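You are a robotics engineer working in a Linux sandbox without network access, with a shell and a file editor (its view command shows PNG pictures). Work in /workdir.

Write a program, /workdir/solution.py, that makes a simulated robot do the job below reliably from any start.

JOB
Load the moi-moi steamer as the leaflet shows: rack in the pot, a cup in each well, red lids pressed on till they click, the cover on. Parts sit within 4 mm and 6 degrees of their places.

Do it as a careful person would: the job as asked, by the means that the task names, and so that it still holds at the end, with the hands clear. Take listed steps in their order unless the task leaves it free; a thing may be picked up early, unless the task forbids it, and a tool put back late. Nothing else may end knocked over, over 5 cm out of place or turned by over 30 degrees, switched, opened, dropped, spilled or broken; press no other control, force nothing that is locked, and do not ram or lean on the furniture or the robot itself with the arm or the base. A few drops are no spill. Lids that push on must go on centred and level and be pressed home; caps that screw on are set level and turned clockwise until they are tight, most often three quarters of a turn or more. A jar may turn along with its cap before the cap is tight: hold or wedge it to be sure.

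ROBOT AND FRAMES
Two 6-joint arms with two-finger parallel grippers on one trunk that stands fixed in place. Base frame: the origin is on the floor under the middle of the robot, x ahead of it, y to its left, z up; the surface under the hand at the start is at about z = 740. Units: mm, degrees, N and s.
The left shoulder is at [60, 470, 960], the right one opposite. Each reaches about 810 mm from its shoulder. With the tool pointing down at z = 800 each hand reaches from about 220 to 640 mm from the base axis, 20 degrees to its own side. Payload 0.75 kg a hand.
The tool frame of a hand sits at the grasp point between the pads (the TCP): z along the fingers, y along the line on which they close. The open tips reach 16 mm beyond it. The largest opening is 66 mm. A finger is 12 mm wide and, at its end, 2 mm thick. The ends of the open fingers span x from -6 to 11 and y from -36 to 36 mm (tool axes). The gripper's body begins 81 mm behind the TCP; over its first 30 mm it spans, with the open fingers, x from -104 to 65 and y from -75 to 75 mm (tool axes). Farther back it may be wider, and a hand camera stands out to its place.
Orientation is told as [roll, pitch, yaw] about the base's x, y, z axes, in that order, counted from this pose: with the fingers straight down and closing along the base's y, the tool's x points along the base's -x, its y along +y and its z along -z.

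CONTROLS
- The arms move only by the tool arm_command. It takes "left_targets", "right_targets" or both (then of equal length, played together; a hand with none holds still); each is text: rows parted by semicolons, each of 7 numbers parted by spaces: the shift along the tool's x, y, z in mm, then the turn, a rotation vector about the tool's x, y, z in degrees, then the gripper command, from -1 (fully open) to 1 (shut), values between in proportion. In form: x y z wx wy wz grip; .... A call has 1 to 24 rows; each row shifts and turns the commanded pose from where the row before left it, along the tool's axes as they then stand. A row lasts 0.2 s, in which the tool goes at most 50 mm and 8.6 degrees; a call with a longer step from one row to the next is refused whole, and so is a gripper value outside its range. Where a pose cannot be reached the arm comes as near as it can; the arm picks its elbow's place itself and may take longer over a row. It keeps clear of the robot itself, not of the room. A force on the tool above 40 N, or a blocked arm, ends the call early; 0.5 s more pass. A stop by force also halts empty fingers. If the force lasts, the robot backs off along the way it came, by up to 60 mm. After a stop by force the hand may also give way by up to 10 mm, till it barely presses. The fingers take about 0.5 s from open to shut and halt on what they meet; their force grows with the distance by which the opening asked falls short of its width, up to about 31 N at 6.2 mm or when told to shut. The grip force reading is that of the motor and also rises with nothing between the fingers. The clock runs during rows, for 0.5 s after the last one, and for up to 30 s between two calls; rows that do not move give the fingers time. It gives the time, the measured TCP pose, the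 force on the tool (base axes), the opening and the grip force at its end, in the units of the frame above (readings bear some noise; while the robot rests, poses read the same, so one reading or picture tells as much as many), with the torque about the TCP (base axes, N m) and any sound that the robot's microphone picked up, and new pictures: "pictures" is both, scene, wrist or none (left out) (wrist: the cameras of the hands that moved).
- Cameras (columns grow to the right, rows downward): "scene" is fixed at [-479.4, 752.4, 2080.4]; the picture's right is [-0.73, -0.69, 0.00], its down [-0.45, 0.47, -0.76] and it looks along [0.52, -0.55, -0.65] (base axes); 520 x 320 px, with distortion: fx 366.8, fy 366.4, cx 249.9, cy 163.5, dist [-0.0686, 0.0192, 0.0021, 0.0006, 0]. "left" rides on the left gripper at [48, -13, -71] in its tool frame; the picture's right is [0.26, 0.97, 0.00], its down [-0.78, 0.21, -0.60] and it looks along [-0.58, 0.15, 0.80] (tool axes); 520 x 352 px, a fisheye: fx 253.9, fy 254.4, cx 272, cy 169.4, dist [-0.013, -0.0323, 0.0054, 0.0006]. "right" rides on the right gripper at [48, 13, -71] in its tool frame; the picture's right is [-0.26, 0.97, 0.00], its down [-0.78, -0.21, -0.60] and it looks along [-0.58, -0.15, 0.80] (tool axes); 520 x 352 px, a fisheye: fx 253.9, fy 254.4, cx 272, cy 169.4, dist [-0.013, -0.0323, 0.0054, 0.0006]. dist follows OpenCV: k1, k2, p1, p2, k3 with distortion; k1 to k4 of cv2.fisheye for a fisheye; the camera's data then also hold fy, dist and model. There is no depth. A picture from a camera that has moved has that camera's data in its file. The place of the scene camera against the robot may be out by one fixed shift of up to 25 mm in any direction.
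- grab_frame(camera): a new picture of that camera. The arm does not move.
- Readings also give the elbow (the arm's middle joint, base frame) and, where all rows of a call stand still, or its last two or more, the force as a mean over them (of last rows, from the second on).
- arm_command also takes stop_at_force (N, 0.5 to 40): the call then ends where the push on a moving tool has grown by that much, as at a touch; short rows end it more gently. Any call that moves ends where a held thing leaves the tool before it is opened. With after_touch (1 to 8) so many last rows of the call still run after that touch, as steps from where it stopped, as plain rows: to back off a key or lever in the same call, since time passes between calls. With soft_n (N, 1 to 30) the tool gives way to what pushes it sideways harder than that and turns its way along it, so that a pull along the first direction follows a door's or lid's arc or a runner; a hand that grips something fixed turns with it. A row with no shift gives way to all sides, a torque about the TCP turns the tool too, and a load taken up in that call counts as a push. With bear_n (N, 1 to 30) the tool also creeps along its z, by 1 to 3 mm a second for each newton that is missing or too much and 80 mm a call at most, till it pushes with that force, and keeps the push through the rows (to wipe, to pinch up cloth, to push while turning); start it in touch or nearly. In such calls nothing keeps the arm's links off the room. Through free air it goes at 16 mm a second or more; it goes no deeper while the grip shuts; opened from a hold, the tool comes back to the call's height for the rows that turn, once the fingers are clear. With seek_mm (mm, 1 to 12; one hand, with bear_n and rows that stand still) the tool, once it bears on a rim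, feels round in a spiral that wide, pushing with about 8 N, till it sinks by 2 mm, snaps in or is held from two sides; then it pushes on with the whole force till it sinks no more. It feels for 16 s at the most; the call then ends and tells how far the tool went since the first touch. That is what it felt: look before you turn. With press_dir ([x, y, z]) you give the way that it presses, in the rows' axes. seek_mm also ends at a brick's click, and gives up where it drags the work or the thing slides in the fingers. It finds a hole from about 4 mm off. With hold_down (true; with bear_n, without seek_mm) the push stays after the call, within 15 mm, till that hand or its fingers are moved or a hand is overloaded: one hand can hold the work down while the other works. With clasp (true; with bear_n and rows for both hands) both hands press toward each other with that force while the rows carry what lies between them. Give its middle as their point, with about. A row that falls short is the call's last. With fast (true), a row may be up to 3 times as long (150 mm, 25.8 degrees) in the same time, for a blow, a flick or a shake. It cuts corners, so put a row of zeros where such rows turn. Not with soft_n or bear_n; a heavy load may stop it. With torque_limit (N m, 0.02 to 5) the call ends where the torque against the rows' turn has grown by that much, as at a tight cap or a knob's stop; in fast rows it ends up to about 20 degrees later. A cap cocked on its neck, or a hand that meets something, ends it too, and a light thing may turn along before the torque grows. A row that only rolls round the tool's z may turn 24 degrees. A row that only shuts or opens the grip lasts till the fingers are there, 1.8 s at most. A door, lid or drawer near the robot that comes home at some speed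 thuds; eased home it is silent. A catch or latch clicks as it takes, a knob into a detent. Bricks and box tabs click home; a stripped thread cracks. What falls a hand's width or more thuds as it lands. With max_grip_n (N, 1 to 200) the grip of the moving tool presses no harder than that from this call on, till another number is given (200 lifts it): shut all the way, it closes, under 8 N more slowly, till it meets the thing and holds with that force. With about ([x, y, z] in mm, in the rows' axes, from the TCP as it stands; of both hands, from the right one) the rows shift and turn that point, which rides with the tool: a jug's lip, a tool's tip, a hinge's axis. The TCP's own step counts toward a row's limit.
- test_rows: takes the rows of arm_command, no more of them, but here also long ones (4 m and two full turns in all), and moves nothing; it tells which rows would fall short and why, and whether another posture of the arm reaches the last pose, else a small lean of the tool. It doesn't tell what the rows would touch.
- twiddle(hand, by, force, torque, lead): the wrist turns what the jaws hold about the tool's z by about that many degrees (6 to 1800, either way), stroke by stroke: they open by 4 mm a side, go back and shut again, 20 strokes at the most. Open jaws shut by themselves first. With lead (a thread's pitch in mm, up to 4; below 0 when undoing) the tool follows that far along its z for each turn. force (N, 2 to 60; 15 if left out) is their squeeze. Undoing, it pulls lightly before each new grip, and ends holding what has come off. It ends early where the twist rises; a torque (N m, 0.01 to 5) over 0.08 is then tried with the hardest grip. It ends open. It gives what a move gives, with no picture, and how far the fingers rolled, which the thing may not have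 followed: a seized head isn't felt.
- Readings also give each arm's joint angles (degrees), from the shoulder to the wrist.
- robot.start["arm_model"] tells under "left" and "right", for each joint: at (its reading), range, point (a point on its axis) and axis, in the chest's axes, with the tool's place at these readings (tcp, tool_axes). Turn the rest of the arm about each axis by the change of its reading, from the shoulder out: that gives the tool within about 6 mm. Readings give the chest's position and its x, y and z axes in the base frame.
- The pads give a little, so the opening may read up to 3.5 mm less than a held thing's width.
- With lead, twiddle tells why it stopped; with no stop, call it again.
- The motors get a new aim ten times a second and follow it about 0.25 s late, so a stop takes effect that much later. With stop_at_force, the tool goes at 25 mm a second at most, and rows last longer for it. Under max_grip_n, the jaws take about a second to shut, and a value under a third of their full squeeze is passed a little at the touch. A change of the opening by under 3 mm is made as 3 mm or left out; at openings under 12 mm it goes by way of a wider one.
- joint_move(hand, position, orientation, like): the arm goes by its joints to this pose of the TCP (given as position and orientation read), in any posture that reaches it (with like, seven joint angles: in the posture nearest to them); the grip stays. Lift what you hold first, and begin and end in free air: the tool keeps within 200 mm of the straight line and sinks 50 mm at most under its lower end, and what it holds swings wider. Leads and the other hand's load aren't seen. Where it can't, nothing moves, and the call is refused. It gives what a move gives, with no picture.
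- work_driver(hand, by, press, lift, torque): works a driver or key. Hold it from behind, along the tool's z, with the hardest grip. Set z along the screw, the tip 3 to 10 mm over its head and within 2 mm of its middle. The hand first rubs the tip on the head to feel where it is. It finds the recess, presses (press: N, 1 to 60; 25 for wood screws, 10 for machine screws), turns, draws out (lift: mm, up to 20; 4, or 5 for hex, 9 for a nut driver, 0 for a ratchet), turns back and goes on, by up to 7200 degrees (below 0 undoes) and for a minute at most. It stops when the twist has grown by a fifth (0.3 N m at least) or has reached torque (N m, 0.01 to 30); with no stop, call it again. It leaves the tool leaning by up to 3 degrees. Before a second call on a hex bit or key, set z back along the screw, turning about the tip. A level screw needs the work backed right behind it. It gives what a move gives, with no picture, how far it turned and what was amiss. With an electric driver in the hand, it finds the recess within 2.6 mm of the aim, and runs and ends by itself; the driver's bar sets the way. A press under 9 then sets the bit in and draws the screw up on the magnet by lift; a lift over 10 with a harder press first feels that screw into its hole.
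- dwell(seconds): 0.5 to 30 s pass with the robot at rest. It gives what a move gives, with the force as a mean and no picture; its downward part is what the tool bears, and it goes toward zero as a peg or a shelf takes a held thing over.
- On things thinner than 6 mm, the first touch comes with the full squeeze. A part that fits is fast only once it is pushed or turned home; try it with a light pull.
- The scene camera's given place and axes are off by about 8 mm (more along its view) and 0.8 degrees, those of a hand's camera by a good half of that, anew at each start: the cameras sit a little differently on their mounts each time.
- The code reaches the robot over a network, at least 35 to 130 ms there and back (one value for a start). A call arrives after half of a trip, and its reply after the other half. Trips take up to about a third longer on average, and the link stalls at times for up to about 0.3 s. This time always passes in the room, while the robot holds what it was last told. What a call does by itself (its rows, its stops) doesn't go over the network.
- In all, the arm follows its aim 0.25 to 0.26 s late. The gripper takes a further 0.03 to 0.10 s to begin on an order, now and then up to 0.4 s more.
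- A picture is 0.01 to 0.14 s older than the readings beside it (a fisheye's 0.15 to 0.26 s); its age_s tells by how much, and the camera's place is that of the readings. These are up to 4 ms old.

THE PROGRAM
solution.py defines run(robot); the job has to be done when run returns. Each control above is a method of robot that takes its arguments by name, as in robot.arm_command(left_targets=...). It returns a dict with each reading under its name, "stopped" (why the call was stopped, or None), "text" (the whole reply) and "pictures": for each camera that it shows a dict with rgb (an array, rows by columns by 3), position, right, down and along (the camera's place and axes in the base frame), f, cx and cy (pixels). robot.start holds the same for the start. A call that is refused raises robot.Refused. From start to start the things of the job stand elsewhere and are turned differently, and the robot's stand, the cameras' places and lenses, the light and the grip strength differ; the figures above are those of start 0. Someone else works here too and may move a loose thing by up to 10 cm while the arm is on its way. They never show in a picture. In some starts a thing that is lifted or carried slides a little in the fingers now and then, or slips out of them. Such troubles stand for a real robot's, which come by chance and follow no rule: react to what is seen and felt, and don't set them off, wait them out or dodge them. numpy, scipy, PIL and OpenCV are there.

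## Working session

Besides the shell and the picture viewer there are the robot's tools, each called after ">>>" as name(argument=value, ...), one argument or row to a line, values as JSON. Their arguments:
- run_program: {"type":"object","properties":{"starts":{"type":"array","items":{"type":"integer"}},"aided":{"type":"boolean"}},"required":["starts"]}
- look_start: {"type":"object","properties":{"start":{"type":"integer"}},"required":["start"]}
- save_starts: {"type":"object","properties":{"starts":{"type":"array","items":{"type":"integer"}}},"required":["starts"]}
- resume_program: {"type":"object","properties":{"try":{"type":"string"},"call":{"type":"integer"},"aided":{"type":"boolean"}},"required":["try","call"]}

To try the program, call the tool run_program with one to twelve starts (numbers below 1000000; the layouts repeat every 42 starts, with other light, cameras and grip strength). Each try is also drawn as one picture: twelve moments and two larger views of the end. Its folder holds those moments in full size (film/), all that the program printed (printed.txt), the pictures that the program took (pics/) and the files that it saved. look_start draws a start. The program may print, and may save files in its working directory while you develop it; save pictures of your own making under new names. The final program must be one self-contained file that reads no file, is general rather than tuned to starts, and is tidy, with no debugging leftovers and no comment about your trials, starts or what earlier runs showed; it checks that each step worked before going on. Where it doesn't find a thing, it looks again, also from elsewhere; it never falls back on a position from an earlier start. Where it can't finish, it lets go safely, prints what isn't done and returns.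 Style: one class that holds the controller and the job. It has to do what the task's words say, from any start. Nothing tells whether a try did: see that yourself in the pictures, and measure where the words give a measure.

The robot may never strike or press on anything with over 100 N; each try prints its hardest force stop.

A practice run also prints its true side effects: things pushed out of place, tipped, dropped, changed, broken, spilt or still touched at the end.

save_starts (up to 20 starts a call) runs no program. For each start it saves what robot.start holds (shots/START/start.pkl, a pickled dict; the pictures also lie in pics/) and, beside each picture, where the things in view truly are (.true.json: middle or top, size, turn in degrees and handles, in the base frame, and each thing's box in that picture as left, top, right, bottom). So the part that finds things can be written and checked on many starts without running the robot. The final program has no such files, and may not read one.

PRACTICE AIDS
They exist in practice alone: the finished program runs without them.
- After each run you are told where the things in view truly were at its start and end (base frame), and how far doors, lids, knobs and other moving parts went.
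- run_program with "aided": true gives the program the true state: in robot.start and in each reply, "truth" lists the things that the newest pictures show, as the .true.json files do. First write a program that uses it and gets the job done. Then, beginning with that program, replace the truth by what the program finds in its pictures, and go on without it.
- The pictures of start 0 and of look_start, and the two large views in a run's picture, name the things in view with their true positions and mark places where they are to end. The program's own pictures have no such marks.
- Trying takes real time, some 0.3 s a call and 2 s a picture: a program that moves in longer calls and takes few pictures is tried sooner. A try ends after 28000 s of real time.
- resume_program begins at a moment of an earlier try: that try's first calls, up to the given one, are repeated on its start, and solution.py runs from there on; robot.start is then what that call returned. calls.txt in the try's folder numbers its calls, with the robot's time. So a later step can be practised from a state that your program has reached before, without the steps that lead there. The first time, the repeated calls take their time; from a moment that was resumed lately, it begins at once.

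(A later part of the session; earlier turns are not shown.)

```bash
cd /workdir && cat src/c_vis.py src/d_cal.py
```

```text
    # ------------------------------------------------------------------ pictures

    @staticmethod
    def project(view, points):
        """Pixels of points given in the camera's axes."""
        r = np.hypot(points[..., 0], points[..., 1]) + 1e-9
        t = np.minimum(np.arctan2(r, points[..., 2]), 1.4)
        d = t * np.polyval(view.lens, t * t)
        return points[..., :2] * (d / r)[..., None] * view.focal + view.centre

    def pixels(self, view, points):
        return self.project(view, (points - view.eye) @ view.axes)

    @staticmethod
    def on_level(view, uv, z):
        """Where the rays through these pixels meet the height z."""
        x = (uv - view.centre) / view.focal
        d = np.hypot(x[..., 0], x[..., 1]) + 1e-9
        t = d
        for _ in range(10):
            t = d / np.polyval(view.lens, t * t)
        rays = np.concatenate([x * (np.sin(t) / d)[..., None], np.cos(t)[..., None]], -1) @ view.axes.T
        return view.eye + rays * ((z - view.eye[2]) / np.minimum(rays[..., 2], -1e-3))[..., None]

    @staticmethod
    def white_balance(picture):
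        """Gains that undo a camera's colour cast, from a picture that the blue table largely fills."""
        pixels = cv2.GaussianBlur(np.asarray(picture["rgb"], np.float32), (0, 0), 1.5).reshape(-1, 3)
        cool = (pixels[:, 2] - pixels[:, 0]) / (pixels[:, 2] + pixels[:, 0] + 60)
        table = np.median(pixels[cool > np.percentile(cool, 90) - 0.05], axis=0)
        return TABLE_COLOUR * table[1] / table

    def make_view(self, arm, picture):
        """A hand camera's picture with its pose and its colour classes."""
        rgb = np.array(picture["rgb"], np.float32)
        for channel, gain in enumerate(arm.gains):
            knee = 215 / max(gain, 1.0)   # above it the gain fades, so that clipped white stays white
            rgb[..., channel] = np.interp(rgb[..., channel], [0, knee, 255], [0, knee * gain, 255])
        view = Record(arm=arm, q=self.read_joints(arm), width=self.reply[arm.hand + "_grip_width"],
                      rgb=rgb, grey=rgb.mean(2), warmth=rgb[..., 0] - rgb[..., 2], specks=None,
                      orange=2 * np.maximum(rgb[..., 0] - rgb[..., 1], 0),
                      focal=np.array([picture["f"], picture["fy"]]),
                      centre=np.array([picture["cx"], picture["cy"]]),
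                      lens=np.r_[np.asarray(picture["dist"])[3::-1], 1.0])
        view.shot = Record(arm=arm, q=view.q, sightings=[])
        self.update_pose(view)
        r, g, b = cv2.split(cv2.GaussianBlur(rgb, (0, 0), 0.8))
        cool = (b - r) / (b + r + 20)
        hue = (g - b) / np.maximum(r - b, 1)
        glare = (r > 245) & (r > g + 15) & (hue < 0.45)
        view.colour = {"table": cool > 0.125,
                       "lid": (cool < -0.1) & (hue < 0.25) & (r > 50) | glare,
                       "cup": (cool < -0.15) & (hue >= 0.25) & (hue < 0.85) & (r > 60)}
        view.clear = self.clear_of_fingers(view)
        return view

    def clear_of_fingers(self, view):
        """Mask of the pixels that show neither the fingers nor the dark round the lens."""
        rows, cols = view.grey.shape
        u, v = np.meshgrid(np.arange(cols), np.arange(rows))
        mask = (np.hypot(*(np.stack([u, v], -1) - view.centre).transpose(2, 0, 1) / view.focal[0]) < 0.98)
        mask = mask.astype(np.uint8)
        place, axes = self.camera_mount(view.arm, view.arm.mount)
        for side in (-1, 1):
            for corners in FINGER_BLOCKS:
                points = (corners + [0, view.width / 2, 0]) * [1, side, 1]
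                for i, a in enumerate(points):
                    for j, b in enumerate(points[:i]):
                        edge = np.linspace(a, b, 6)
                        for c in points[:j]:
                            face = self.project(view, (np.vstack([edge, np.linspace(b, c, 6), np.linspace(c, a, 6)]) - place) @ axes)
                            cv2.fillPoly(mask, [np.round(face).astype(np.int32)], 0)
        return cv2.erode(mask, np.ones((7, 7), np.uint8), borderValue=0)

    @staticmethod
    def find_edges(image, uv, normals, reach):
        """Along each normal, the offset and the size of the steepest fall in the image."""
        steps = np.arange(-reach - 2, reach + 2.01, 0.5)
        along = normals[:, ::-1] * [-1, 1]
        line = uv[:, None] + steps[None, :, None] * normals[:, None]
        profile = sum(sample(image, line + k * along[:, None]) for k in (-1, 0, 1)) / 3
        fall = -2 * ndimage.gaussian_filter1d(profile, 1.6, axis=1, order=1, mode="nearest")[:, 3:-3]
        i = np.clip(fall.argmax(1), 1, fall.shape[1] - 2)
        a, b, c = (fall[np.arange(len(uv)), i + k] for k in (-1, 0, 1))
        shift = 0.25 * (a - c) / np.minimum(a - 2 * b + c, -1e-9)
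        return steps[3:-3][i] + np.clip(shift, -0.5, 0.5), b * ((b >= a) & (b >= c))

    def calibrate_mount(self, view):
        """Find how the camera sits on the hand from the outline of the open fingers."""
        points, tangents = [], []
        for side in (-1, 1):
            near, far = np.array([8.0, 1.44, 16.2]), np.array([-1.85, -0.12, 16.0])
            back, inner = np.array([0.197, 0.442, -1.0]), np.array([-0.369, 0.104, -1.0])
            tip = np.array([near[0], far[1], far[2]])
            for start, way, steps, sense in ((near, back, np.linspace(3, 28, 12), -1),
                                             (tip, far - tip, np.linspace(0.2, 0.8, 6), 1),
                                             (far, inner, np.linspace(3, 45, 14), 1)):
                points += [(start + s * way + [0, view.width / 2, 0]) * [1, side, 1] for s in steps]
                tangents += [side * sense * way / np.linalg.norm(way) * [1, side, 1]] * len(steps)
        points, tangents = np.array(points), np.array(tangents)

        def seen(error, at=points):
            place, axes = self.camera_mount(view.arm, error)
            return self.project(view, (at - place) @ axes)

        def normals(error):
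            d = seen(error, points + 0.1 * tangents) - seen(error)
            return d[:, ::-1] * [1, -1] / np.linalg.norm(d, axis=1)[:, None]

        light = view.rgb[..., 2] / np.median(view.rgb[..., 2][view.clear > 0])
        soft, inward = cv2.GaussianBlur(light, (0, 0), 1.5), normals(np.zeros(6))
        grid = np.mgrid[-16:17, -16:17, -18:19:2].reshape(3, -1).T
        uv = seen(np.zeros(6), points - grid[:, None])
        score = np.clip(sample(soft, uv - 3 * inward) - sample(soft, uv + 3 * inward), -0.5, 0.5)
        error = np.r_[grid[score.mean(1).argmax()], np.zeros(3)]
        spread = np.array([4.0, 4.0, 4.0, 0.25, 0.25, 0.25])
        for reach in (6, 4, 2, 2):
            uv, n = seen(error), normals(error)
            offset, size = self.find_edges(light, uv, n, reach)
            J = np.array([((seen(error + 1e-3 * e) - uv) * n).sum(1) / 1e-3 for e in np.eye(6)]).T
            w = (size > 0.05) / (1 + (offset * 4 / reach) ** 2) / 0.5 ** 2
            error = error + np.linalg.solve(J.T @ (w[:, None] * J) + np.diag(spread ** -2),
                                            J.T @ (w * offset) - error / spread ** 2)
        if np.mean((size > 0.05) & (np.abs(offset) < 0.7)) > 0.7:
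            view.arm.mount, view.arm.mounted = error, True

    # ------------------------------------------------------------------ fitting parts

    @staticmethod
    def outline(kind, eye, count=72):
        """Points and outward directions of a part's outline as seen from `eye` (part's axes).

        A cup shows as its batter, bounded by the rim; the other parts by their silhouettes.
        """
        radii, heights = np.array(PARTS[kind].circles).T
        out = radial(np.arange(count) * 360.0 / count)
        scale = eye[2] / np.maximum(eye[2] - heights, 1.0)
        centres = np.outer(1 - scale, eye * [1, 1, 0])
        support = out @ centres.T + radii * scale
        i = support.argmin(1) if kind == "cup" else support.argmax(1)
        keep = np.ones(count, bool)
        if kind == "cup":
            flat = centres[i] + out * (radii * scale)[i, None]
            keep = np.linalg.norm(flat - centres[1 - i], axis=1) < (radii * scale)[1 - i] - 0.4
            keep |= np.linalg.norm(centres[1]) < 1.5
        return (out * radii[i, None] + np.outer(heights[i], UP))[keep], out[keep]

    def match_outline(self, view, kind, p, R, reach):
        """Pair a part's outline with edges: part points, edge pixels, normals, share in view."""
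        points, out = self.outline(kind, (view.eye - p) @ R)
        uv = self.pixels(view, p + points @ R.T)
        d = self.pixels(view, p + (points + 0.1 * np.cross(UP, out)) @ R.T) - uv
        normals = d[:, ::-1] * [-1, 1] / (np.linalg.norm(d, axis=1)[:, None] + 1e-12)
        # Squaring makes the batter's edge stand out from the paler wall's in a wide search.
        image = view.warmth if kind != "cup" else view.orange if reach < 4 else view.orange ** 2 / 100
        offset, size = self.find_edges(image, uv, normals, reach)
        edge = uv + offset[:, None] * normals
        inner, outer = edge - 3 * normals, edge + 3 * normals
        shown = (sample(view.clear, inner) > 0) & (sample(view.clear, outer) > 0)

        def coloured(name, at):
            return sample(view.colour[name].view(np.uint8), at) > 0

        if kind in ("lid", "cup"):
            # A sheen can make the batter look as red as a lid.
            good = (coloured(kind, inner) | coloured("lid", inner)) & ~coloured("lid", outer) & (size > 6)
        else:
            good = coloured("table", outer) & ~coloured("table", edge - 2 * normals) & (size > 3)
        good &= shown
        return points[good], edge[good], normals[good], len(points)

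    @staticmethod
    def find_specks(view):
        """Middles of small dark spots: the rack's holes are among them."""
        if view.specks is None:
            shade = np.log(view.grey + 10)
            soft = cv2.GaussianBlur(shade, (0, 0), 1.5)
            dip = cv2.GaussianBlur(shade, (0, 0), 3.0) - soft
            xx, yy, xy = (cv2.Sobel(soft, -1, i, j) for i, j in ((2, 0), (0, 2), (1, 1)))
            y, x = np.nonzero((dip == cv2.dilate(dip, np.ones((5, 5)))) & (dip > 0.04)
                              & (xx * yy - xy * xy > 0.15 * (xx + yy) ** 2)
                              & (view.clear > 0) & ~view.colour["table"])
            shifts = [(a - b) / (2 * np.minimum(a - 2 * dip[y, x] + b, -1e-9))
                      for a, b in ((dip[y, x - 1], dip[y, x + 1]), (dip[y - 1, x], dip[y + 1, x]))]
            view.specks = np.vstack([np.stack([x + shifts[0], y + shifts[1]], 1), [[-99.0, -99.0]]])
        return view.specks

    def match_holes(self, view, p, R, reach):
        """Pair the rack's holes with dark specks, as two measurements for each."""
        specks = self.find_specks(view)
        gap, j = cKDTree(specks).query(self.pixels(view, p + HOLES @ R.T))
        good = gap < reach
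        return (np.repeat(HOLES[good], 2, 0), np.repeat(specks[j[good]], 2, 0),
                np.tile(np.eye(2), (good.sum(), 1)), 2 * len(HOLES))

    def fit(self, view, kind, p0, R0, spread, reaches, holes=False):
        """Refine a part's pose on a picture. `spread` is the doubt about p0, R0 in its own axes.

        The result's `share` tells how much of the part matched; `terms` and `gaps` hold what
        the picture alone says about the pose.
        """
        p, R = p0.copy(), R0.copy()
        prior = 1 / np.r_[spread, 0.2]
        swell = 0.0
        for reach in reaches:
            points, found, normals, total = (self.match_holes(view, p, R, reach) if holes
                                             else self.match_outline(view, kind, p, R, reach))
            if len(points) < 8:
                return None
            for _ in range(3):
                world = p + points @ R.T
                uv = self.pixels(view, world)
                gap = ((uv - found) * normals).sum(1) + swell
                pull = np.stack([((self.pixels(view, world + 0.01 * e) - uv) * normals).sum(1) / 0.01
                                 for e in R.T], 1)
                J = np.c_[pull, np.radians(np.cross(points, pull)), np.full(len(gap), float(not holes))]
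                w = 1 / (1 + (gap / max(0.5, reach / 4)) ** 2) ** 2 / 0.6 ** 2
                off = np.r_[(p - p0) @ R, angle_of(R0.T @ R), swell]
                normal, slope = J.T @ (w[:, None] * J), J.T @ (w * gap)
                step = -np.linalg.solve(normal + np.diag(prior ** 2), slope + off * prior ** 2)
                p, R, swell = p + R @ step[:3], R @ spin(step[3:6]), swell + step[6]
        near = np.abs(gap) < 1.0
        doubt = np.sqrt(np.diag(np.linalg.inv(normal + np.diag(prior ** 2))))
        slope = slope + normal @ step + np.r_[np.zeros(6), swell * prior[6] ** 2]
        normal = normal + np.diag([0, 0, 0, 0, 0, 1e-3, prior[6] ** 2])
        spare = normal[:5, 5:] @ np.linalg.inv(normal[5:, 5:])
        values, vectors = np.linalg.eigh(normal[:5, :5] - spare @ normal[5:, :5])
        root = np.sqrt(np.maximum(values, 1e-9))
        return Record(kind=kind, p=p, R=R, share=near.sum() / total, agree=near.mean(), doubt=doubt,
                      raw=(points[near], found[near], normals[near], holes),  # dbg
                      terms=root[:, None] * vectors.T,
                      gaps=vectors.T @ (slope[:5] - spare @ slope[5:]) / root)

    def spot_small(self, view, kind, z):
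        """Rough places of the lids or cups that show, taking their tops to be at height z."""
        mask = cv2.morphologyEx(view.colour[kind].astype(np.uint8) & view.clear, cv2.MORPH_OPEN,
                                np.ones((3, 3), np.uint8))
        places = []
        for contour in cv2.findContours(mask, cv2.RETR_EXTERNAL, cv2.CHAIN_APPROX_NONE)[0]:
            if len(contour) < 20:
                continue
            flat = self.on_level(view, contour[:, 0].astype(float), z - 5)[:, :2]
            middle, radius = cv2.minEnclosingCircle(flat.astype(np.float32))
            if 0.55 < radius / PARTS[kind].circles[0][0] < 1.7 and apart(middle, view.eye) < 2.2 * (view.eye[2] - z) + 60:
                places.append(np.array([middle[0], middle[1], z]))
        return places

    def from_above(self, view, mask, z):
        """A mask of the picture, laid onto the table's grid at height z."""
        uv = self.pixels(view, GRID + z * UP).astype(np.float32)
        return cv2.remap((mask & (view.clear > 0)).astype(np.float32), uv, None, cv2.INTER_LINEAR)

    def spot_large(self, views, kind):
        """Score, on the table's grid, of a circle of this part's size against the table."""
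        z, radius = TABLE_Z + PARTS[kind].level, PARTS[kind].radius
        score = np.zeros(GRID.shape[:2], np.float32)
        for view in views:
            near = np.linalg.norm(GRID[..., :2] - view.eye[:2], axis=2) < 2.0 * (view.eye[2] - z) + 50
            table, other = (self.from_above(view, mask, z) * near
                            for mask in (view.colour["table"], ~view.colour["table"]))
            for out in radial(np.arange(0.0, 360.0, 7.5))[:, :2]:
                inner, outer = (-np.round(out * (radius + d) / CELL).astype(int) for d in (-6, 6))
                score += np.roll(other, inner, (0, 1)) * np.roll(table, outer, (0, 1)) / 48
        return cv2.GaussianBlur(score, (0, 0), 1.0)

    def lock_holes(self, view, p, shift, yaws):
        """The rack's pose from its holes, within `shift` of p and near one of these turns."""
        specks = self.on_level(view, self.find_specks(view), p[2])[:, :2] - p[:2]
        specks = specks[np.linalg.norm(specks, axis=1) < 95 + shift]
        if len(specks) < 8:
            return None
        trials = []
        for yaw in yaws:
            votes = (specks[:, None] - (HOLES @ turn(2, yaw).T)[None, :, :2]).reshape(-1, 2)
            tally = np.histogram2d(*votes.T, bins=2 * shift, range=[[-shift, shift]] * 2)[0]
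            tally = ndimage.gaussian_filter(tally, 1.0, mode="constant")
            best = np.unravel_index(tally.argmax(), tally.shape)
            trials.append((tally[best], yaw, np.r_[np.array(best) - shift + 0.5, 0.0]))
        fits = [self.fit(view, "rack", p + step, turn(2, yaw), [5, 5, 2, 1, 1, 3], (2.5, 2, 1.5, 1.2), True)
                for _, yaw, step in sorted(trials, key=lambda t: -t[0])[:4]]
        return max((f for f in fits if f), key=lambda f: f.share, default=None)


    # ------------------------------------------------------------------ calibration

    @staticmethod
    def new_part(kind, place, seat=None, yaw=None, well=None):
        """A part at rest. It is also a landmark, so a part that has moved gets a new record."""
        z = seat.z + SEAT[kind][2] if seat else TABLE_Z + PARTS[kind].level
        return Part(kind=kind, p=np.array([place[0], place[1], z]), z=z, seat=seat, yaw=yaw, well=well,
                    placed=bool(seat))

    def add_sighting(self, view, part, fit):
        """Keep what a fit says about the part's pose against the camera."""
        ray = (fit.p - view.eye) @ fit.R
        floor = np.diag([0.3, 0.3, 0.3, 0.3, 0.3]) ** 2
        floor[:3, :3] += np.outer(ray, ray) * 0.004 ** 2 + np.eye(3) * (ray @ ray) * 0.001 ** 2
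        scale = np.linalg.inv(np.linalg.cholesky(np.eye(5) + fit.terms @ floor @ fit.terms.T))
        view.shot.sightings.append(Record(
            part=part, p=(fit.p - view.eye) @ view.axes, R=view.axes.T @ fit.R,
            terms=scale @ fit.terms, gaps=scale @ fit.gaps))

    @staticmethod
    def mismatch(sighting, eye, axes):
        """The sighted pose, and how far the upright landmark is from it, in standard errors."""
        p, R = eye + axes @ sighting.p, axes @ sighting.R
        off = np.r_[(sighting.part.p - p) @ R, np.degrees([-R[2, 1], R[2, 0]])]
        return p, R, sighting.terms @ off + sighting.gaps

    def calibrate(self, rounds=2):
        """Solve for both arms' errors and the landmarks' places from all sightings so far."""
        marks = list({s.part for shot in self.shots for s in shot.sightings})
        n = len(ARM_SPREAD)
        column = {part: 2 * n + 3 * i for i, part in enumerate(marks)}
        prior = np.concatenate([ARM_SPREAD, ARM_SPREAD]
                               + [[300.0, 300.0, 1.0 if part.seat else 0.2] for part in marks]) ** -2
        for _ in range(rounds):
            normal = np.diag(prior)
            slope = prior * np.concatenate([arm.errors for arm in self.arms]
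                                           + [[0.0, 0.0, part.p[2] - part.z] for part in marks])
            for shot in self.shots:
                tool, eye, axes = self.camera_pose(shot.arm, shot.q)
                joints = self.jacobian(tool, eye)
                motion = np.c_[joints, joints * self.gravity(shot.arm, shot.q), np.kron(np.eye(2), tool.R)]
                for s in shot.sightings:
                    p, R, gap = self.mismatch(s, eye, axes)
                    shift = motion[:3] + np.radians(np.cross(motion[3:].T, p - eye)).T
                    J = np.c_[-s.terms @ np.vstack([R.T @ shift, (R.T @ motion[3:])[:2]]),
                              s.terms[:, :3] @ R.T]
                    at = np.r_[np.arange(n) + n * self.arms.index(shot.arm), column[s.part] + np.arange(3)]
                    w = 1 / (1 + gap @ gap / 9)
                    normal[np.ix_(at, at)] += w * J.T @ J
                    slope[at] += w * J.T @ gap
            step = -np.linalg.solve(normal, slope)
            for i, arm in enumerate(self.arms):
                arm.errors = arm.errors + step[n * i:n * i + n]
            for part in marks:
                part.p = part.p + step[column[part]:column[part] + 3]

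    def update_pose(self, view):
        view.tool, view.eye, view.axes = self.camera_pose(view.arm, view.q)

    def as_seen(self, view, point, marks):
        """A point of the map, shifted as these landmarks are in the picture; None if none shows."""
        rows, gaps = [np.diag([1 / 5.0, 1 / 5.0, 1 / 1.5] + [1 / 0.3] * 3)], [np.zeros(6)]
        for s in view.shot.sightings:
            if s.part in marks:
                p, R, gap = self.mismatch(s, view.eye, view.axes)
                shift = np.c_[np.eye(3), np.radians(np.cross(np.eye(3), p - point)).T]
                weight = 1 / (1 + apart(p, point) / 40)
                rows.append(weight * s.terms @ np.vstack([R.T @ shift, np.c_[np.zeros((2, 3)), R.T[:2]]]))
                gaps.append(weight * gap)
        if len(rows) == 1:
            return None
        return point - np.linalg.lstsq(np.vstack(rows), np.concatenate(gaps), rcond=None)[0][:3]
```

```bash
cd /workdir && cat src/e_move.py src/f_map.py src/g_turn.py src/h_plan.py
```

```text
    # ------------------------------------------------------------------ motion

    def tool_pose(self, arm):
        return self.chain(arm, self.true_joints(arm, self.read_joints(arm)))

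    def joints_for(self, arm, p, R):
        """The joint readings at which the tool truly has this pose."""
        q = self.inverse(arm, p, R)
        return 2 * q - self.true_joints(arm, q)

    def reaches(self, arm, p, R, spare=0.0):
        """Whether the arm can take this pose, and rise from it, with a bent wrist and `spare` mm left."""
        wrist = p - arm.tool * R[:, 2] - arm.shoulder
        if np.linalg.norm(wrist) > STRETCH - spare or np.hypot(*wrist[:2]) < 170:
            return False
        q = self.joints_for(arm, p, R)
        bend = q[4] * np.sin(np.radians(max(abs(q[3]), 90.0)))
        return bend > 13 and np.all((q > arm.limits[:, 0] + LIMIT_MARGIN) & (q < arm.limits[:, 1] - LIMIT_MARGIN))

    @staticmethod
    def within_reach(arm, p, R):
        """The place, drawn toward the shoulder as far as the arm's length demands."""
        wrist = p - arm.tool * R[:, 2] - arm.shoulder
        excess = np.hypot(*wrist[:2]) - np.sqrt(max(STRETCH ** 2 - wrist[2] ** 2, 0.0))
        return p - max(excess, 0.0) * radial(bearing(wrist))

    def route(self, arm, start, goal, step):
        """Joint angles along a way that swings round the shoulder and keeps a load upright."""
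        a, b = self.chain(arm, start), self.chain(arm, goal)
        swing = arm.side * (goal[5] - start[5] - goal[0] + start[0])
        swing += wrap(bearing(b.R[:, 1]) - bearing(a.R[:, 1]) - swing)
        rest = angle_of(a.R.T @ turn(2, -swing) @ b.R)
        ends = [np.array([bearing(w), np.hypot(*w[:2]), w[2]])
                for w in (a.points[3] - arm.shoulder, b.points[3] - arm.shoulder)]
        rows = int(np.ceil(max(np.linalg.norm(b.p - a.p) / step, np.hypot(swing, np.linalg.norm(rest)) / 7.5, 1e-3)))
        paces = np.r_[0.5, np.ones(rows - 1), 0.5] if rows > 1 else np.ones(1)
        path = []
        for t in np.cumsum(paces)[:-1] / paces.sum():
            heading, radius, height = ends[0] + t * (ends[1] - ends[0])
            R = turn(2, t * swing) @ a.R @ spin(t * rest)
            path.append(self.inverse(arm, arm.shoulder + radius * radial(heading) + height * UP
                                     + arm.tool * R[:, 2], R))
        return path + [goal]

    def rows_for(self, arm, path):
        """Rows, as text, that take the command through these joint angles."""
        poses = [self.chain(arm, q) for q in [arm.command] + path]
        grip = 1 - 2 * arm.opening / WIDEST
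        return ";".join(" ".join(f"{x:.4f}" for x in (*(b.p - a.p) @ a.R, *angle_of(a.R.T @ b.R), grip))
                        for a, b in zip(poses, poses[1:]))

    def send(self, arm, path, still=2, picture=False, **options):
        """Play commanded joint angles as rows. Returns why the arm stopped early, or None."""
        steps = [arm.command]
        for q in path:
            a, b = self.chain(arm, steps[-1]), self.chain(arm, q)
            pieces = max(np.linalg.norm(b.p - a.p) / 46, np.linalg.norm(angle_of(a.R.T @ b.R)) / 8.2)
            steps += list(np.linspace(steps[-1], q, int(pieces) + 2)[1:])
        steps = steps[1:] + steps[-1:] * still
        while steps:
            rows, steps = steps[:24], steps[24:]
            shown = {"pictures": "wrist"} if picture and not steps else {}
            self.reply = self.robot.arm_command(**{arm.hand + "_targets": self.rows_for(arm, rows)},
                                                **shown, **options)
            arm.command = rows[-1]
            self.clicks += any(sound in str(self.reply.get("heard")) for sound in ("snap", "click"))
            if self.reply.get("heard"): print("HEARD", self.reply["heard"])  # dbg
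            stopped = self.reply["stopped"] or ("out of reach" if "out of reach" in self.reply["text"] else None)
            if stopped:
                print("STOPPED", stopped, [l for l in self.reply["text"].split("\n") if "reach" in l])  # dbg
                arm.command = self.read_joints(arm)
                if "left the tool" in stopped:
                    arm.load = None
                    raise Setback("a part slipped from the fingers")
                return stopped
        return None

    def spares_body(self, arm, p, R):
        """Whether the hand stays clear of the robot's own body on its way down to this pose."""
        if p[0] > 300:
            return True
        self.make_way(arm)
        low, high = (self.joints_for(arm, self.within_reach(arm, p + [-5, 0, z], R), R) for z in (-6, 100))
        path = self.route(arm, arm.command, high, 100.0)[::-3][::-1] + [low]
        return "body" not in self.robot.test_rows(**{arm.hand + "_targets": self.rows_for(arm, path)})["text"]

    def move(self, arm, p, R, step=36.0, **options):
        """Move the tool to a true pose. Each joint's command leads by what its friction holds back."""
        goal = self.joints_for(arm, self.within_reach(arm, p, R), R)
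        last = start = self.read_joints(arm)
        commands = []
        for q in self.route(arm, start, goal, step):
            turning = np.abs(q - last) > 0.04
            arm.sense, last = np.where(turning, np.sign(q - last), arm.sense), np.where(turning, q, last)
            commands.append(q + STEADY_LAG + FRICTION * arm.sense)
            commands[-1][2] = max(commands[-1][2], arm.crook + 5)
        stopped = self.send(arm, commands, **options)
        if not stopped and options.get("still", 2):
            # Rows are steps, so the command is known only by where the arm comes to rest.
            arm.command = arm.command + self.read_joints(arm) - goal
        return stopped

    def place_of(self, arm, point):
        """Where a point, given in the tool's axes, is."""
        tool = self.tool_pose(arm)
        return tool.p + tool.R @ point

    def force_on(self, arm):
        return np.array(self.reply[arm.hand + "_ft_force"])

    def ease_to(self, arm, command):
        return self.send(arm, arm.command + np.outer(EASED, command - arm.command), still=0)

    def glide(self, arm, point, target):
        """A short step down and aside that brings a point of the tool to the target.

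        The command is only shifted, so the joints stay on the same side of their friction.
        The first joint alone, whose friction is widest at the tool, is led across it.
        """
        miss, asked = target - self.place_of(arm, point), self.chain(arm, arm.command)
        out = radial(bearing(asked.points[3] - arm.shoulder))
        command = self.inverse(arm, asked.p + 0.8 * (miss @ out) * out + min(miss[2], 0.0) * UP, asked.R)
        across = miss @ np.cross(UP, out)
        if abs(across) > 0.5:
            swing = -arm.side * np.degrees(across / apart(target, arm.shoulder))
            arm.sense[0] = np.sign(swing)
            edge = self.read_joints(arm)[0] + FRICTION[0] * arm.sense[0]
            command[0] = 0.8 * swing + (command[0] if (command[0] - edge) * swing > 0 else edge)
        return self.ease_to(arm, command)

    def descend(self, arm, point, target):
        """Glide down in even steps till a point of the tool is at the target; False if it meets something."""
        free = self.force_on(arm)[2]
        for _ in range(20):
            miss = self.place_of(arm, point) - target
            print("      miss", miss, self.force_on(arm))  # dbg
            if miss[2] < 2.0:
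                return True
            if (self.glide(arm, point, target + miss[2] * (1 - 1 / np.ceil(miss[2] / 8.5)) * UP)
                    or self.force_on(arm)[2] > free + 9):
                break
        return False

    def line_up(self, arm, point, target, tolerance):
        """Bring a point of the tool down to a target, from anew if it ends beside it; False if it meets something."""
        R = self.tool_pose(arm).R
        for tries in range(6):
            if not self.descend(arm, point, target):
                return False
            if apart(self.place_of(arm, point), target) < tolerance * (1 + tries / 5):
                return True
            print("    again")  # dbg
            for height in (45, 26):
                self.move(arm, target + height * UP - R @ point, R, step=15.0)
        raise Setback("the hand could not be lined up")

    def bear(self, arm, point, force):
        """Press straight down at a point of the tool. Each joint takes its share, so the tool does not skid."""
        tool = self.tool_pose(arm)
        levers = np.degrees(self.jacobian(tool, tool.p + tool.R @ point)[:3]) / 1000
        excess = self.force_on(arm) - force * UP
        torques = np.r_[excess @ levers[:, :3], excess[2] * levers[2, 3:]]
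        return self.ease_to(arm, arm.command + COMPLIANCE * torques)

    def make_way(self, arm):
        for other in self.arms:
            if other is not arm:
                self.park(other)

    def travel(self, arm, p, R, **options):
        """Go to a pose, once the other arm is out of the way."""
        self.make_way(arm)
        arm.parked = False
        self.go_over(arm, p, R, **options)

    def park(self, arm):
        if not arm.parked:
            self.go_over(arm, np.array([340.0, 500.0 * arm.side, 1000.0]), aim(0, 0), still=0)
            arm.parked = True

    def rise(self, arm, pose=None):
        """Go to a height at which the hand and its load clear everything, over this pose or its own."""
        pose = pose or self.tool_pose(arm)
        height = TABLE_Z + 160 + (PARTS[arm.load.kind].hold - 10 if arm.load else 0)
        if pose.p[2] < height - 10 and self.move(arm, np.r_[pose.p[:2], height], pose.R, still=0):
            raise Setback("the arm was stopped on its way")

    def go_over(self, arm, p, R, **options):
        """Go to a pose, over everything."""
        self.rise(arm)
        self.rise(arm, Record(p=p, R=R))
        if self.move(arm, p, R, **options):
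            raise Setback("the arm was stopped on its way")

    def set_opening(self, arm, opening, **options):
        arm.opening = opening
        self.send(arm, [], still=3, **options)
        return self.reply[arm.hand + "_grip_width"]

    # ------------------------------------------------------------------ finding things

    def fresh_view(self, arm):
        picture = self.reply["pictures"][arm.hand]
        if not arm.mounted and arm.opening == WIDEST:
            self.calibrate_mount(self.make_view(arm, picture))
        view = self.make_view(arm, picture)
        self.shots.append(view.shot)
        return view

    def find_small(self, view, leeway):
        """Fits of all lids and cups that stand on the table in this picture."""
        fits = []
        for kind in ("lid", "cup"):
            z = TABLE_Z + PARTS[kind].level
            for p in self.spot_small(view, kind, z):
                fit = self.fit(view, kind, p, np.eye(3), [12, 12, leeway, leeway / 5, leeway / 5, 1],
                               self.reaches_for(view, p, 9.0))
                least = 0.55 if p[0] > STAND_X + 40 else 0.35   # the stand may hide half of a part
                if (fit and fit.share > least and fit.agree > 0.8 and abs(fit.p[2] - z) < 3 * leeway
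                        and tilt_of(fit.R) < 3 + leeway / 2 and self.on_table(view, fit.p)):
                    fits.append(fit)
        return fits

    def on_table(self, view, p):
        """Whether the table shows round a small part, as it does not round one drawn on the leaflet."""
        uv = self.pixels(view, p + 42 * radial(ALL_YAWS))
        shown = sample(view.clear, uv) > 0
        return (sample(view.colour["table"].view(np.uint8), uv) * shown).sum() > 0.4 * shown.sum()

    @staticmethod
    def reaches_for(view, p, doubt):
        """Narrowing search widths, in pixels, for a part whose place is in doubt by so many mm."""
        first = float(np.clip(doubt * view.focal[0] / np.linalg.norm(p - view.eye), 3, 16).round())
        return [first] + [r for r in (8, 5, 3) if r < first] + [2]

    def refit(self, view, kind, p, doubt=4.0, R=np.eye(3), leeway=1.5, holes=False):
        """Fit a part that should stand near p; None if the picture does not bear it out."""
        ray = (p - view.eye) @ view.axes
        if np.linalg.norm(ray) > 650 or ray[2] < 0.3 * np.linalg.norm(ray) - PARTS[kind].radius:
            return None
        fit = self.fit(view, kind, p, R, [doubt, doubt, leeway, leeway / 2, leeway / 2, 3],
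                       self.reaches_for(view, p, doubt if holes else 1.5 * doubt), holes)
        least = 0.1 if holes or kind == "pot" else 0.3 if kind in ("lid", "cup") else 0.2
        if (fit and fit.share > least and fit.agree > 0.7 and apart(fit.p, p) < 3 * doubt
                and abs(fit.p[2] - p[2]) < 3 * leeway):
            return fit
        return None

    def seek(self, view, kind, p):
        """Fit a part near p, with more doubt if it is not found at once."""
        return self.refit(view, kind, p, 3.0) or self.refit(view, kind, p, 6.0, leeway=4.5)

    def gather_small(self, views, leeway):
        """Group the lids and cups seen in these pictures, calibrating along the way.

        Of two that overlap, the one that was seen less well is a mistake.
        """
        shares = {}
        for view in views:
            view.shot.sightings = []
        for view in views:
            self.update_pose(view)
            for fit in self.find_small(view, leeway):
                same = [part for part in shares if part.kind == fit.kind and apart(part.p, fit.p) < 38]
                part = min(same or [self.new_part(fit.kind, fit.p)], key=lambda part: apart(part.p, fit.p))
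                shares[part] = shares.get(part, 0.0) + fit.share
                self.add_sighting(view, part, fit)
            if leeway > 5 or view is views[-1]:
                self.calibrate()
        return [part for part in shares
                if all(shares[part] >= shares[other] for other in shares if apart(part.p, other.p) < 48)]

    def find_large(self, views, kinds):
        """Find these large parts on the table; they do not overlap each other."""
        found = []
        for view in views:
            self.update_pose(view)
        scores = {kind: self.spot_large(views, kind) for kind in kinds}
        for _ in range(2 * len(kinds)):
            if not scores:
                break
            kind = max(scores, key=lambda k: scores[k].max())
            part = self.new_part(kind, GRID[np.unravel_index(scores[kind].argmax(), scores[kind].shape)])
            fits = [(view, self.refit(view, kind, part.p, 5.0, leeway=3.0)) for view in views]
            if sum(fit.share for _, fit in fits if fit) > 0.35:
                found.append(part)
                del scores[kind]
                for other, score in scores.items():
                    score[off_line(GRID, part.p, part.p) < PARTS[kind].radius + PARTS[other].radius - 15] = 0
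                for view, fit in fits:
                    if fit:
                        self.add_sighting(view, part, fit)
            else:
                scores[kind][off_line(GRID, part.p, part.p) < 25] = 0
        self.calibrate()
        return found

    def handle_bearing(self, views, pot):
        """The bearing, within 90 degrees of straight ahead, of one of the pot's two handles."""
        tube = [(137, y) for y in (-12, 0, 12)] + [(x, y) for x in (120, 125, 130) for y in (-27, 27)]
        beside = [(147, y) for y in (-12, 0, 12)] + [(x, y) for x in (122, 127) for y in (-38, -16, 16, 38)]
        yaws = np.arange(-90.0, 90.0, 0.5)
        score = np.zeros(len(yaws))
        for view in views:
            for points, sign in ((tube, 1), (beside, -1)):
                along, across = np.array(points, float).T[..., None, None]
                out = along * radial(yaws) + across * radial(yaws + 90)
                for end in (out, -out):
                    uv = self.pixels(view, pot.p + end - 11 * UP)
                    other = (~view.colour["table"] & (view.clear > 0)).astype(np.float32)
                    score += sign * sample(other, uv).mean(0)
        return yaws[ndimage.gaussian_filter1d(score, 3, mode="wrap").argmax()]

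    def well_contrast(self, view, p, R):
        """How plainly the rims of five wells show if the rack has this pose."""
        out = radial(np.arange(0.0, 360.0, 10.0))
        middles = WELL_ORBIT * radial(np.arange(0.0, 360.0, 72.0))[:, None] + WELL_DEPTH * UP
        shade = np.log(cv2.GaussianBlur(view.grey, (0, 0), 0.7) + 10)
        uvs = [self.pixels(view, p + (middles + (WELL_RADIUS + d) * out) @ R.T) for d in (-2.5, 0.0, 2.5)]
        inner, rim, outer = (sample(shade, uv) for uv in uvs)
        shown = sample(view.clear, uvs[1]) > 0
        return float((np.minimum(np.abs(rim - inner) + np.abs(rim - outer), 0.4) * shown).sum())

    # ------------------------------------------------------------------ planning

    @staticmethod
    def grip_point(kind):
        """The point of the tool that holds a part of this kind."""
        bite = PARTS[kind].bite
        return np.array([3.0 - 0.085 * bite, 0.0, 16.0 - bite])

    @staticmethod
    def held_at(kind, p):
        """Where an upright part at p is held: ahead of its middle if it lies against the robot's stand."""
        return np.array([max(p[0], STAND_X + 21), p[1], p[2] + PARTS[kind].hold - PARTS[kind].level])

    def grip_place(self, kind, p, R):
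        """Where the tool with axes R is when it holds an upright part at p."""
        return self.held_at(kind, p) - R @ self.grip_point(kind)

    def clearance(self, p, R, opening, parts):
        """Least gap between the hand and these parts."""
        d = np.repeat(np.arange(0.0, 61.0, 10.0), 2)
        finger = np.c_[np.where(np.arange(len(d)) % 2, 8 + 0.2 * d, -2 - 0.37 * d), opening / 2 + 2 + 0.5 * d, 16 - d]
        points = p + np.vstack([finger, finger * [1, -1, 1], HAND_HULL]) @ R.T
        gaps = [points[len(d) * 2:, 2].min() - TABLE_Z]
        for part in parts:
            r = np.hypot(*(points - part.p)[:, :2].T)
            z = points[:, 2] - part.p[2] + PARTS[part.kind].level
            gaps += [np.maximum(np.maximum(inner - r, r - outer), z - top).min()
                     for inner, outer, top in PARTS[part.kind].solids]
        return min(gaps)

    def tries_at(self, p):
        """The tool's axes in the earlier tries to take a part from this place."""
        return [R for place, R in self.tries if apart(place, p) < 15]

    def merit(self, arm, kind, p, R, opening, parts):
        """How well a hand with axes R can hold a part at p; None if it cannot."""
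        at = self.grip_place(kind, p, R)
        if not (self.reaches(arm, at, R, 4.0) and self.reaches(arm, at + 40 * UP, R)):
            return None
        gap = self.clearance(at, R, opening, parts)
        if gap < 4:
            return None
        stretch = np.linalg.norm(at - arm.tool * R[:, 2] - arm.shoulder)
        roll = abs(self.joints_for(arm, at, R)[5])
        repeats = sum(axes[:, 1] @ R[:, 1] > 0.7 for axes in self.tries_at(p))
        return min(gap, 18.0) - max(stretch - 540, 0) / 8 - roll / 60 - 10 * repeats

    def best_yaw(self, arm, kind, p, lean, yaws, opening, parts):
        """The merit and the yaw of the best of these ways to hold a part at p, or None."""
        merits = [(self.merit(arm, kind, p, aim(yaw, lean), opening, parts), yaw) for yaw in yaws]
        for merit, yaw in sorted((m for m in merits if m[0] is not None), reverse=True):
            if self.spares_body(arm, self.grip_place(kind, p, aim(yaw, lean)), aim(yaw, lean)):
                return merit, yaw
        return None

    def plan(self, part, goal, leans, yaws=ALL_YAWS, anywhere=True):
        """The best way to take a part to the place `goal`, setting it down at one of `yaws`, or None."""
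        others = [other for other in self.parts if other is not part]
        plans = []
        for arm in self.arms:
            for lean in leans:
                put = self.best_yaw(arm, part.kind, goal, lean, yaws, PARTS[part.kind].width + 8, others)
                take = put and (self.best_yaw(arm, part.kind, part.p, lean, ALL_YAWS, WIDEST, others) if anywhere else put)
                if take:
                    plans.append(Record(arm=arm, lean=lean, take=take[1], put=put[1],
                                        merit=take[0] + put[0] - abs(lean - 15) / 2))
        return max(plans, key=lambda plan: plan.merit, default=None)

    def free_spots(self, kind, near, way, but=None):
        """Places near `near` where a part can stand and be taken again, clear of the pot's way."""
        room = CELL * ndimage.distance_transform_edt(self.table) + 25
        for other in self.parts:
            if other is not but:
                room = np.minimum(room, off_line(GRID, other.p, other.p) - PARTS[other.kind].radius)
        for a, b in zip(way, way[1:]):
            room = np.minimum(room, off_line(GRID, a, b) - PARTS["pot"].radius - 10)
        room -= PARTS[kind].radius
        stretch = np.min([off_line(GRID, arm.shoulder, arm.shoulder) for arm in self.arms], 0)
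        cost = off_line(GRID, near, near) + 3 * np.maximum(np.abs(stretch - 420) - 110, 0) - 4 * np.minimum(room, 60)
        cost[(GRID[..., 0] < 280) | (room < (35 if kind in ("lid", "cup") else 15))] = np.inf
        for _ in range(12):
            cell = np.unravel_index(cost.argmin(), cost.shape)
            if np.isinf(cost[cell]):
                return
            yield GRID[cell] + (TABLE_Z + PARTS[kind].level) * UP
            cost[off_line(GRID, GRID[cell], GRID[cell]) < 40] = np.inf

    def in_the_way(self, way):
        """The parts on the table that the pot would come too near on this way."""
        return [part for part in self.parts if part.kind != "pot" and not part.seat
                and min(off_line(part.p, a, b) for a, b in zip(way, way[1:]))
                < PARTS["pot"].radius + PARTS[part.kind].radius + (25 if part.kind in ("lid", "cup") else 14)]

    def pot_way(self):
        """Corners of the way to the station that has least in it."""
        start = self.pot().p
        aside = np.cross(UP, radial(bearing(STATION - start)))
        ways = [[start, STATION]] + [[start, (start + STATION) / 2 + d * aside, STATION] for d in (30, -30, 60, -60)]
        return min(ways, key=lambda way: len(way) + sum(PARTS[part.kind].radius / 25 for part in self.in_the_way(way)))
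```

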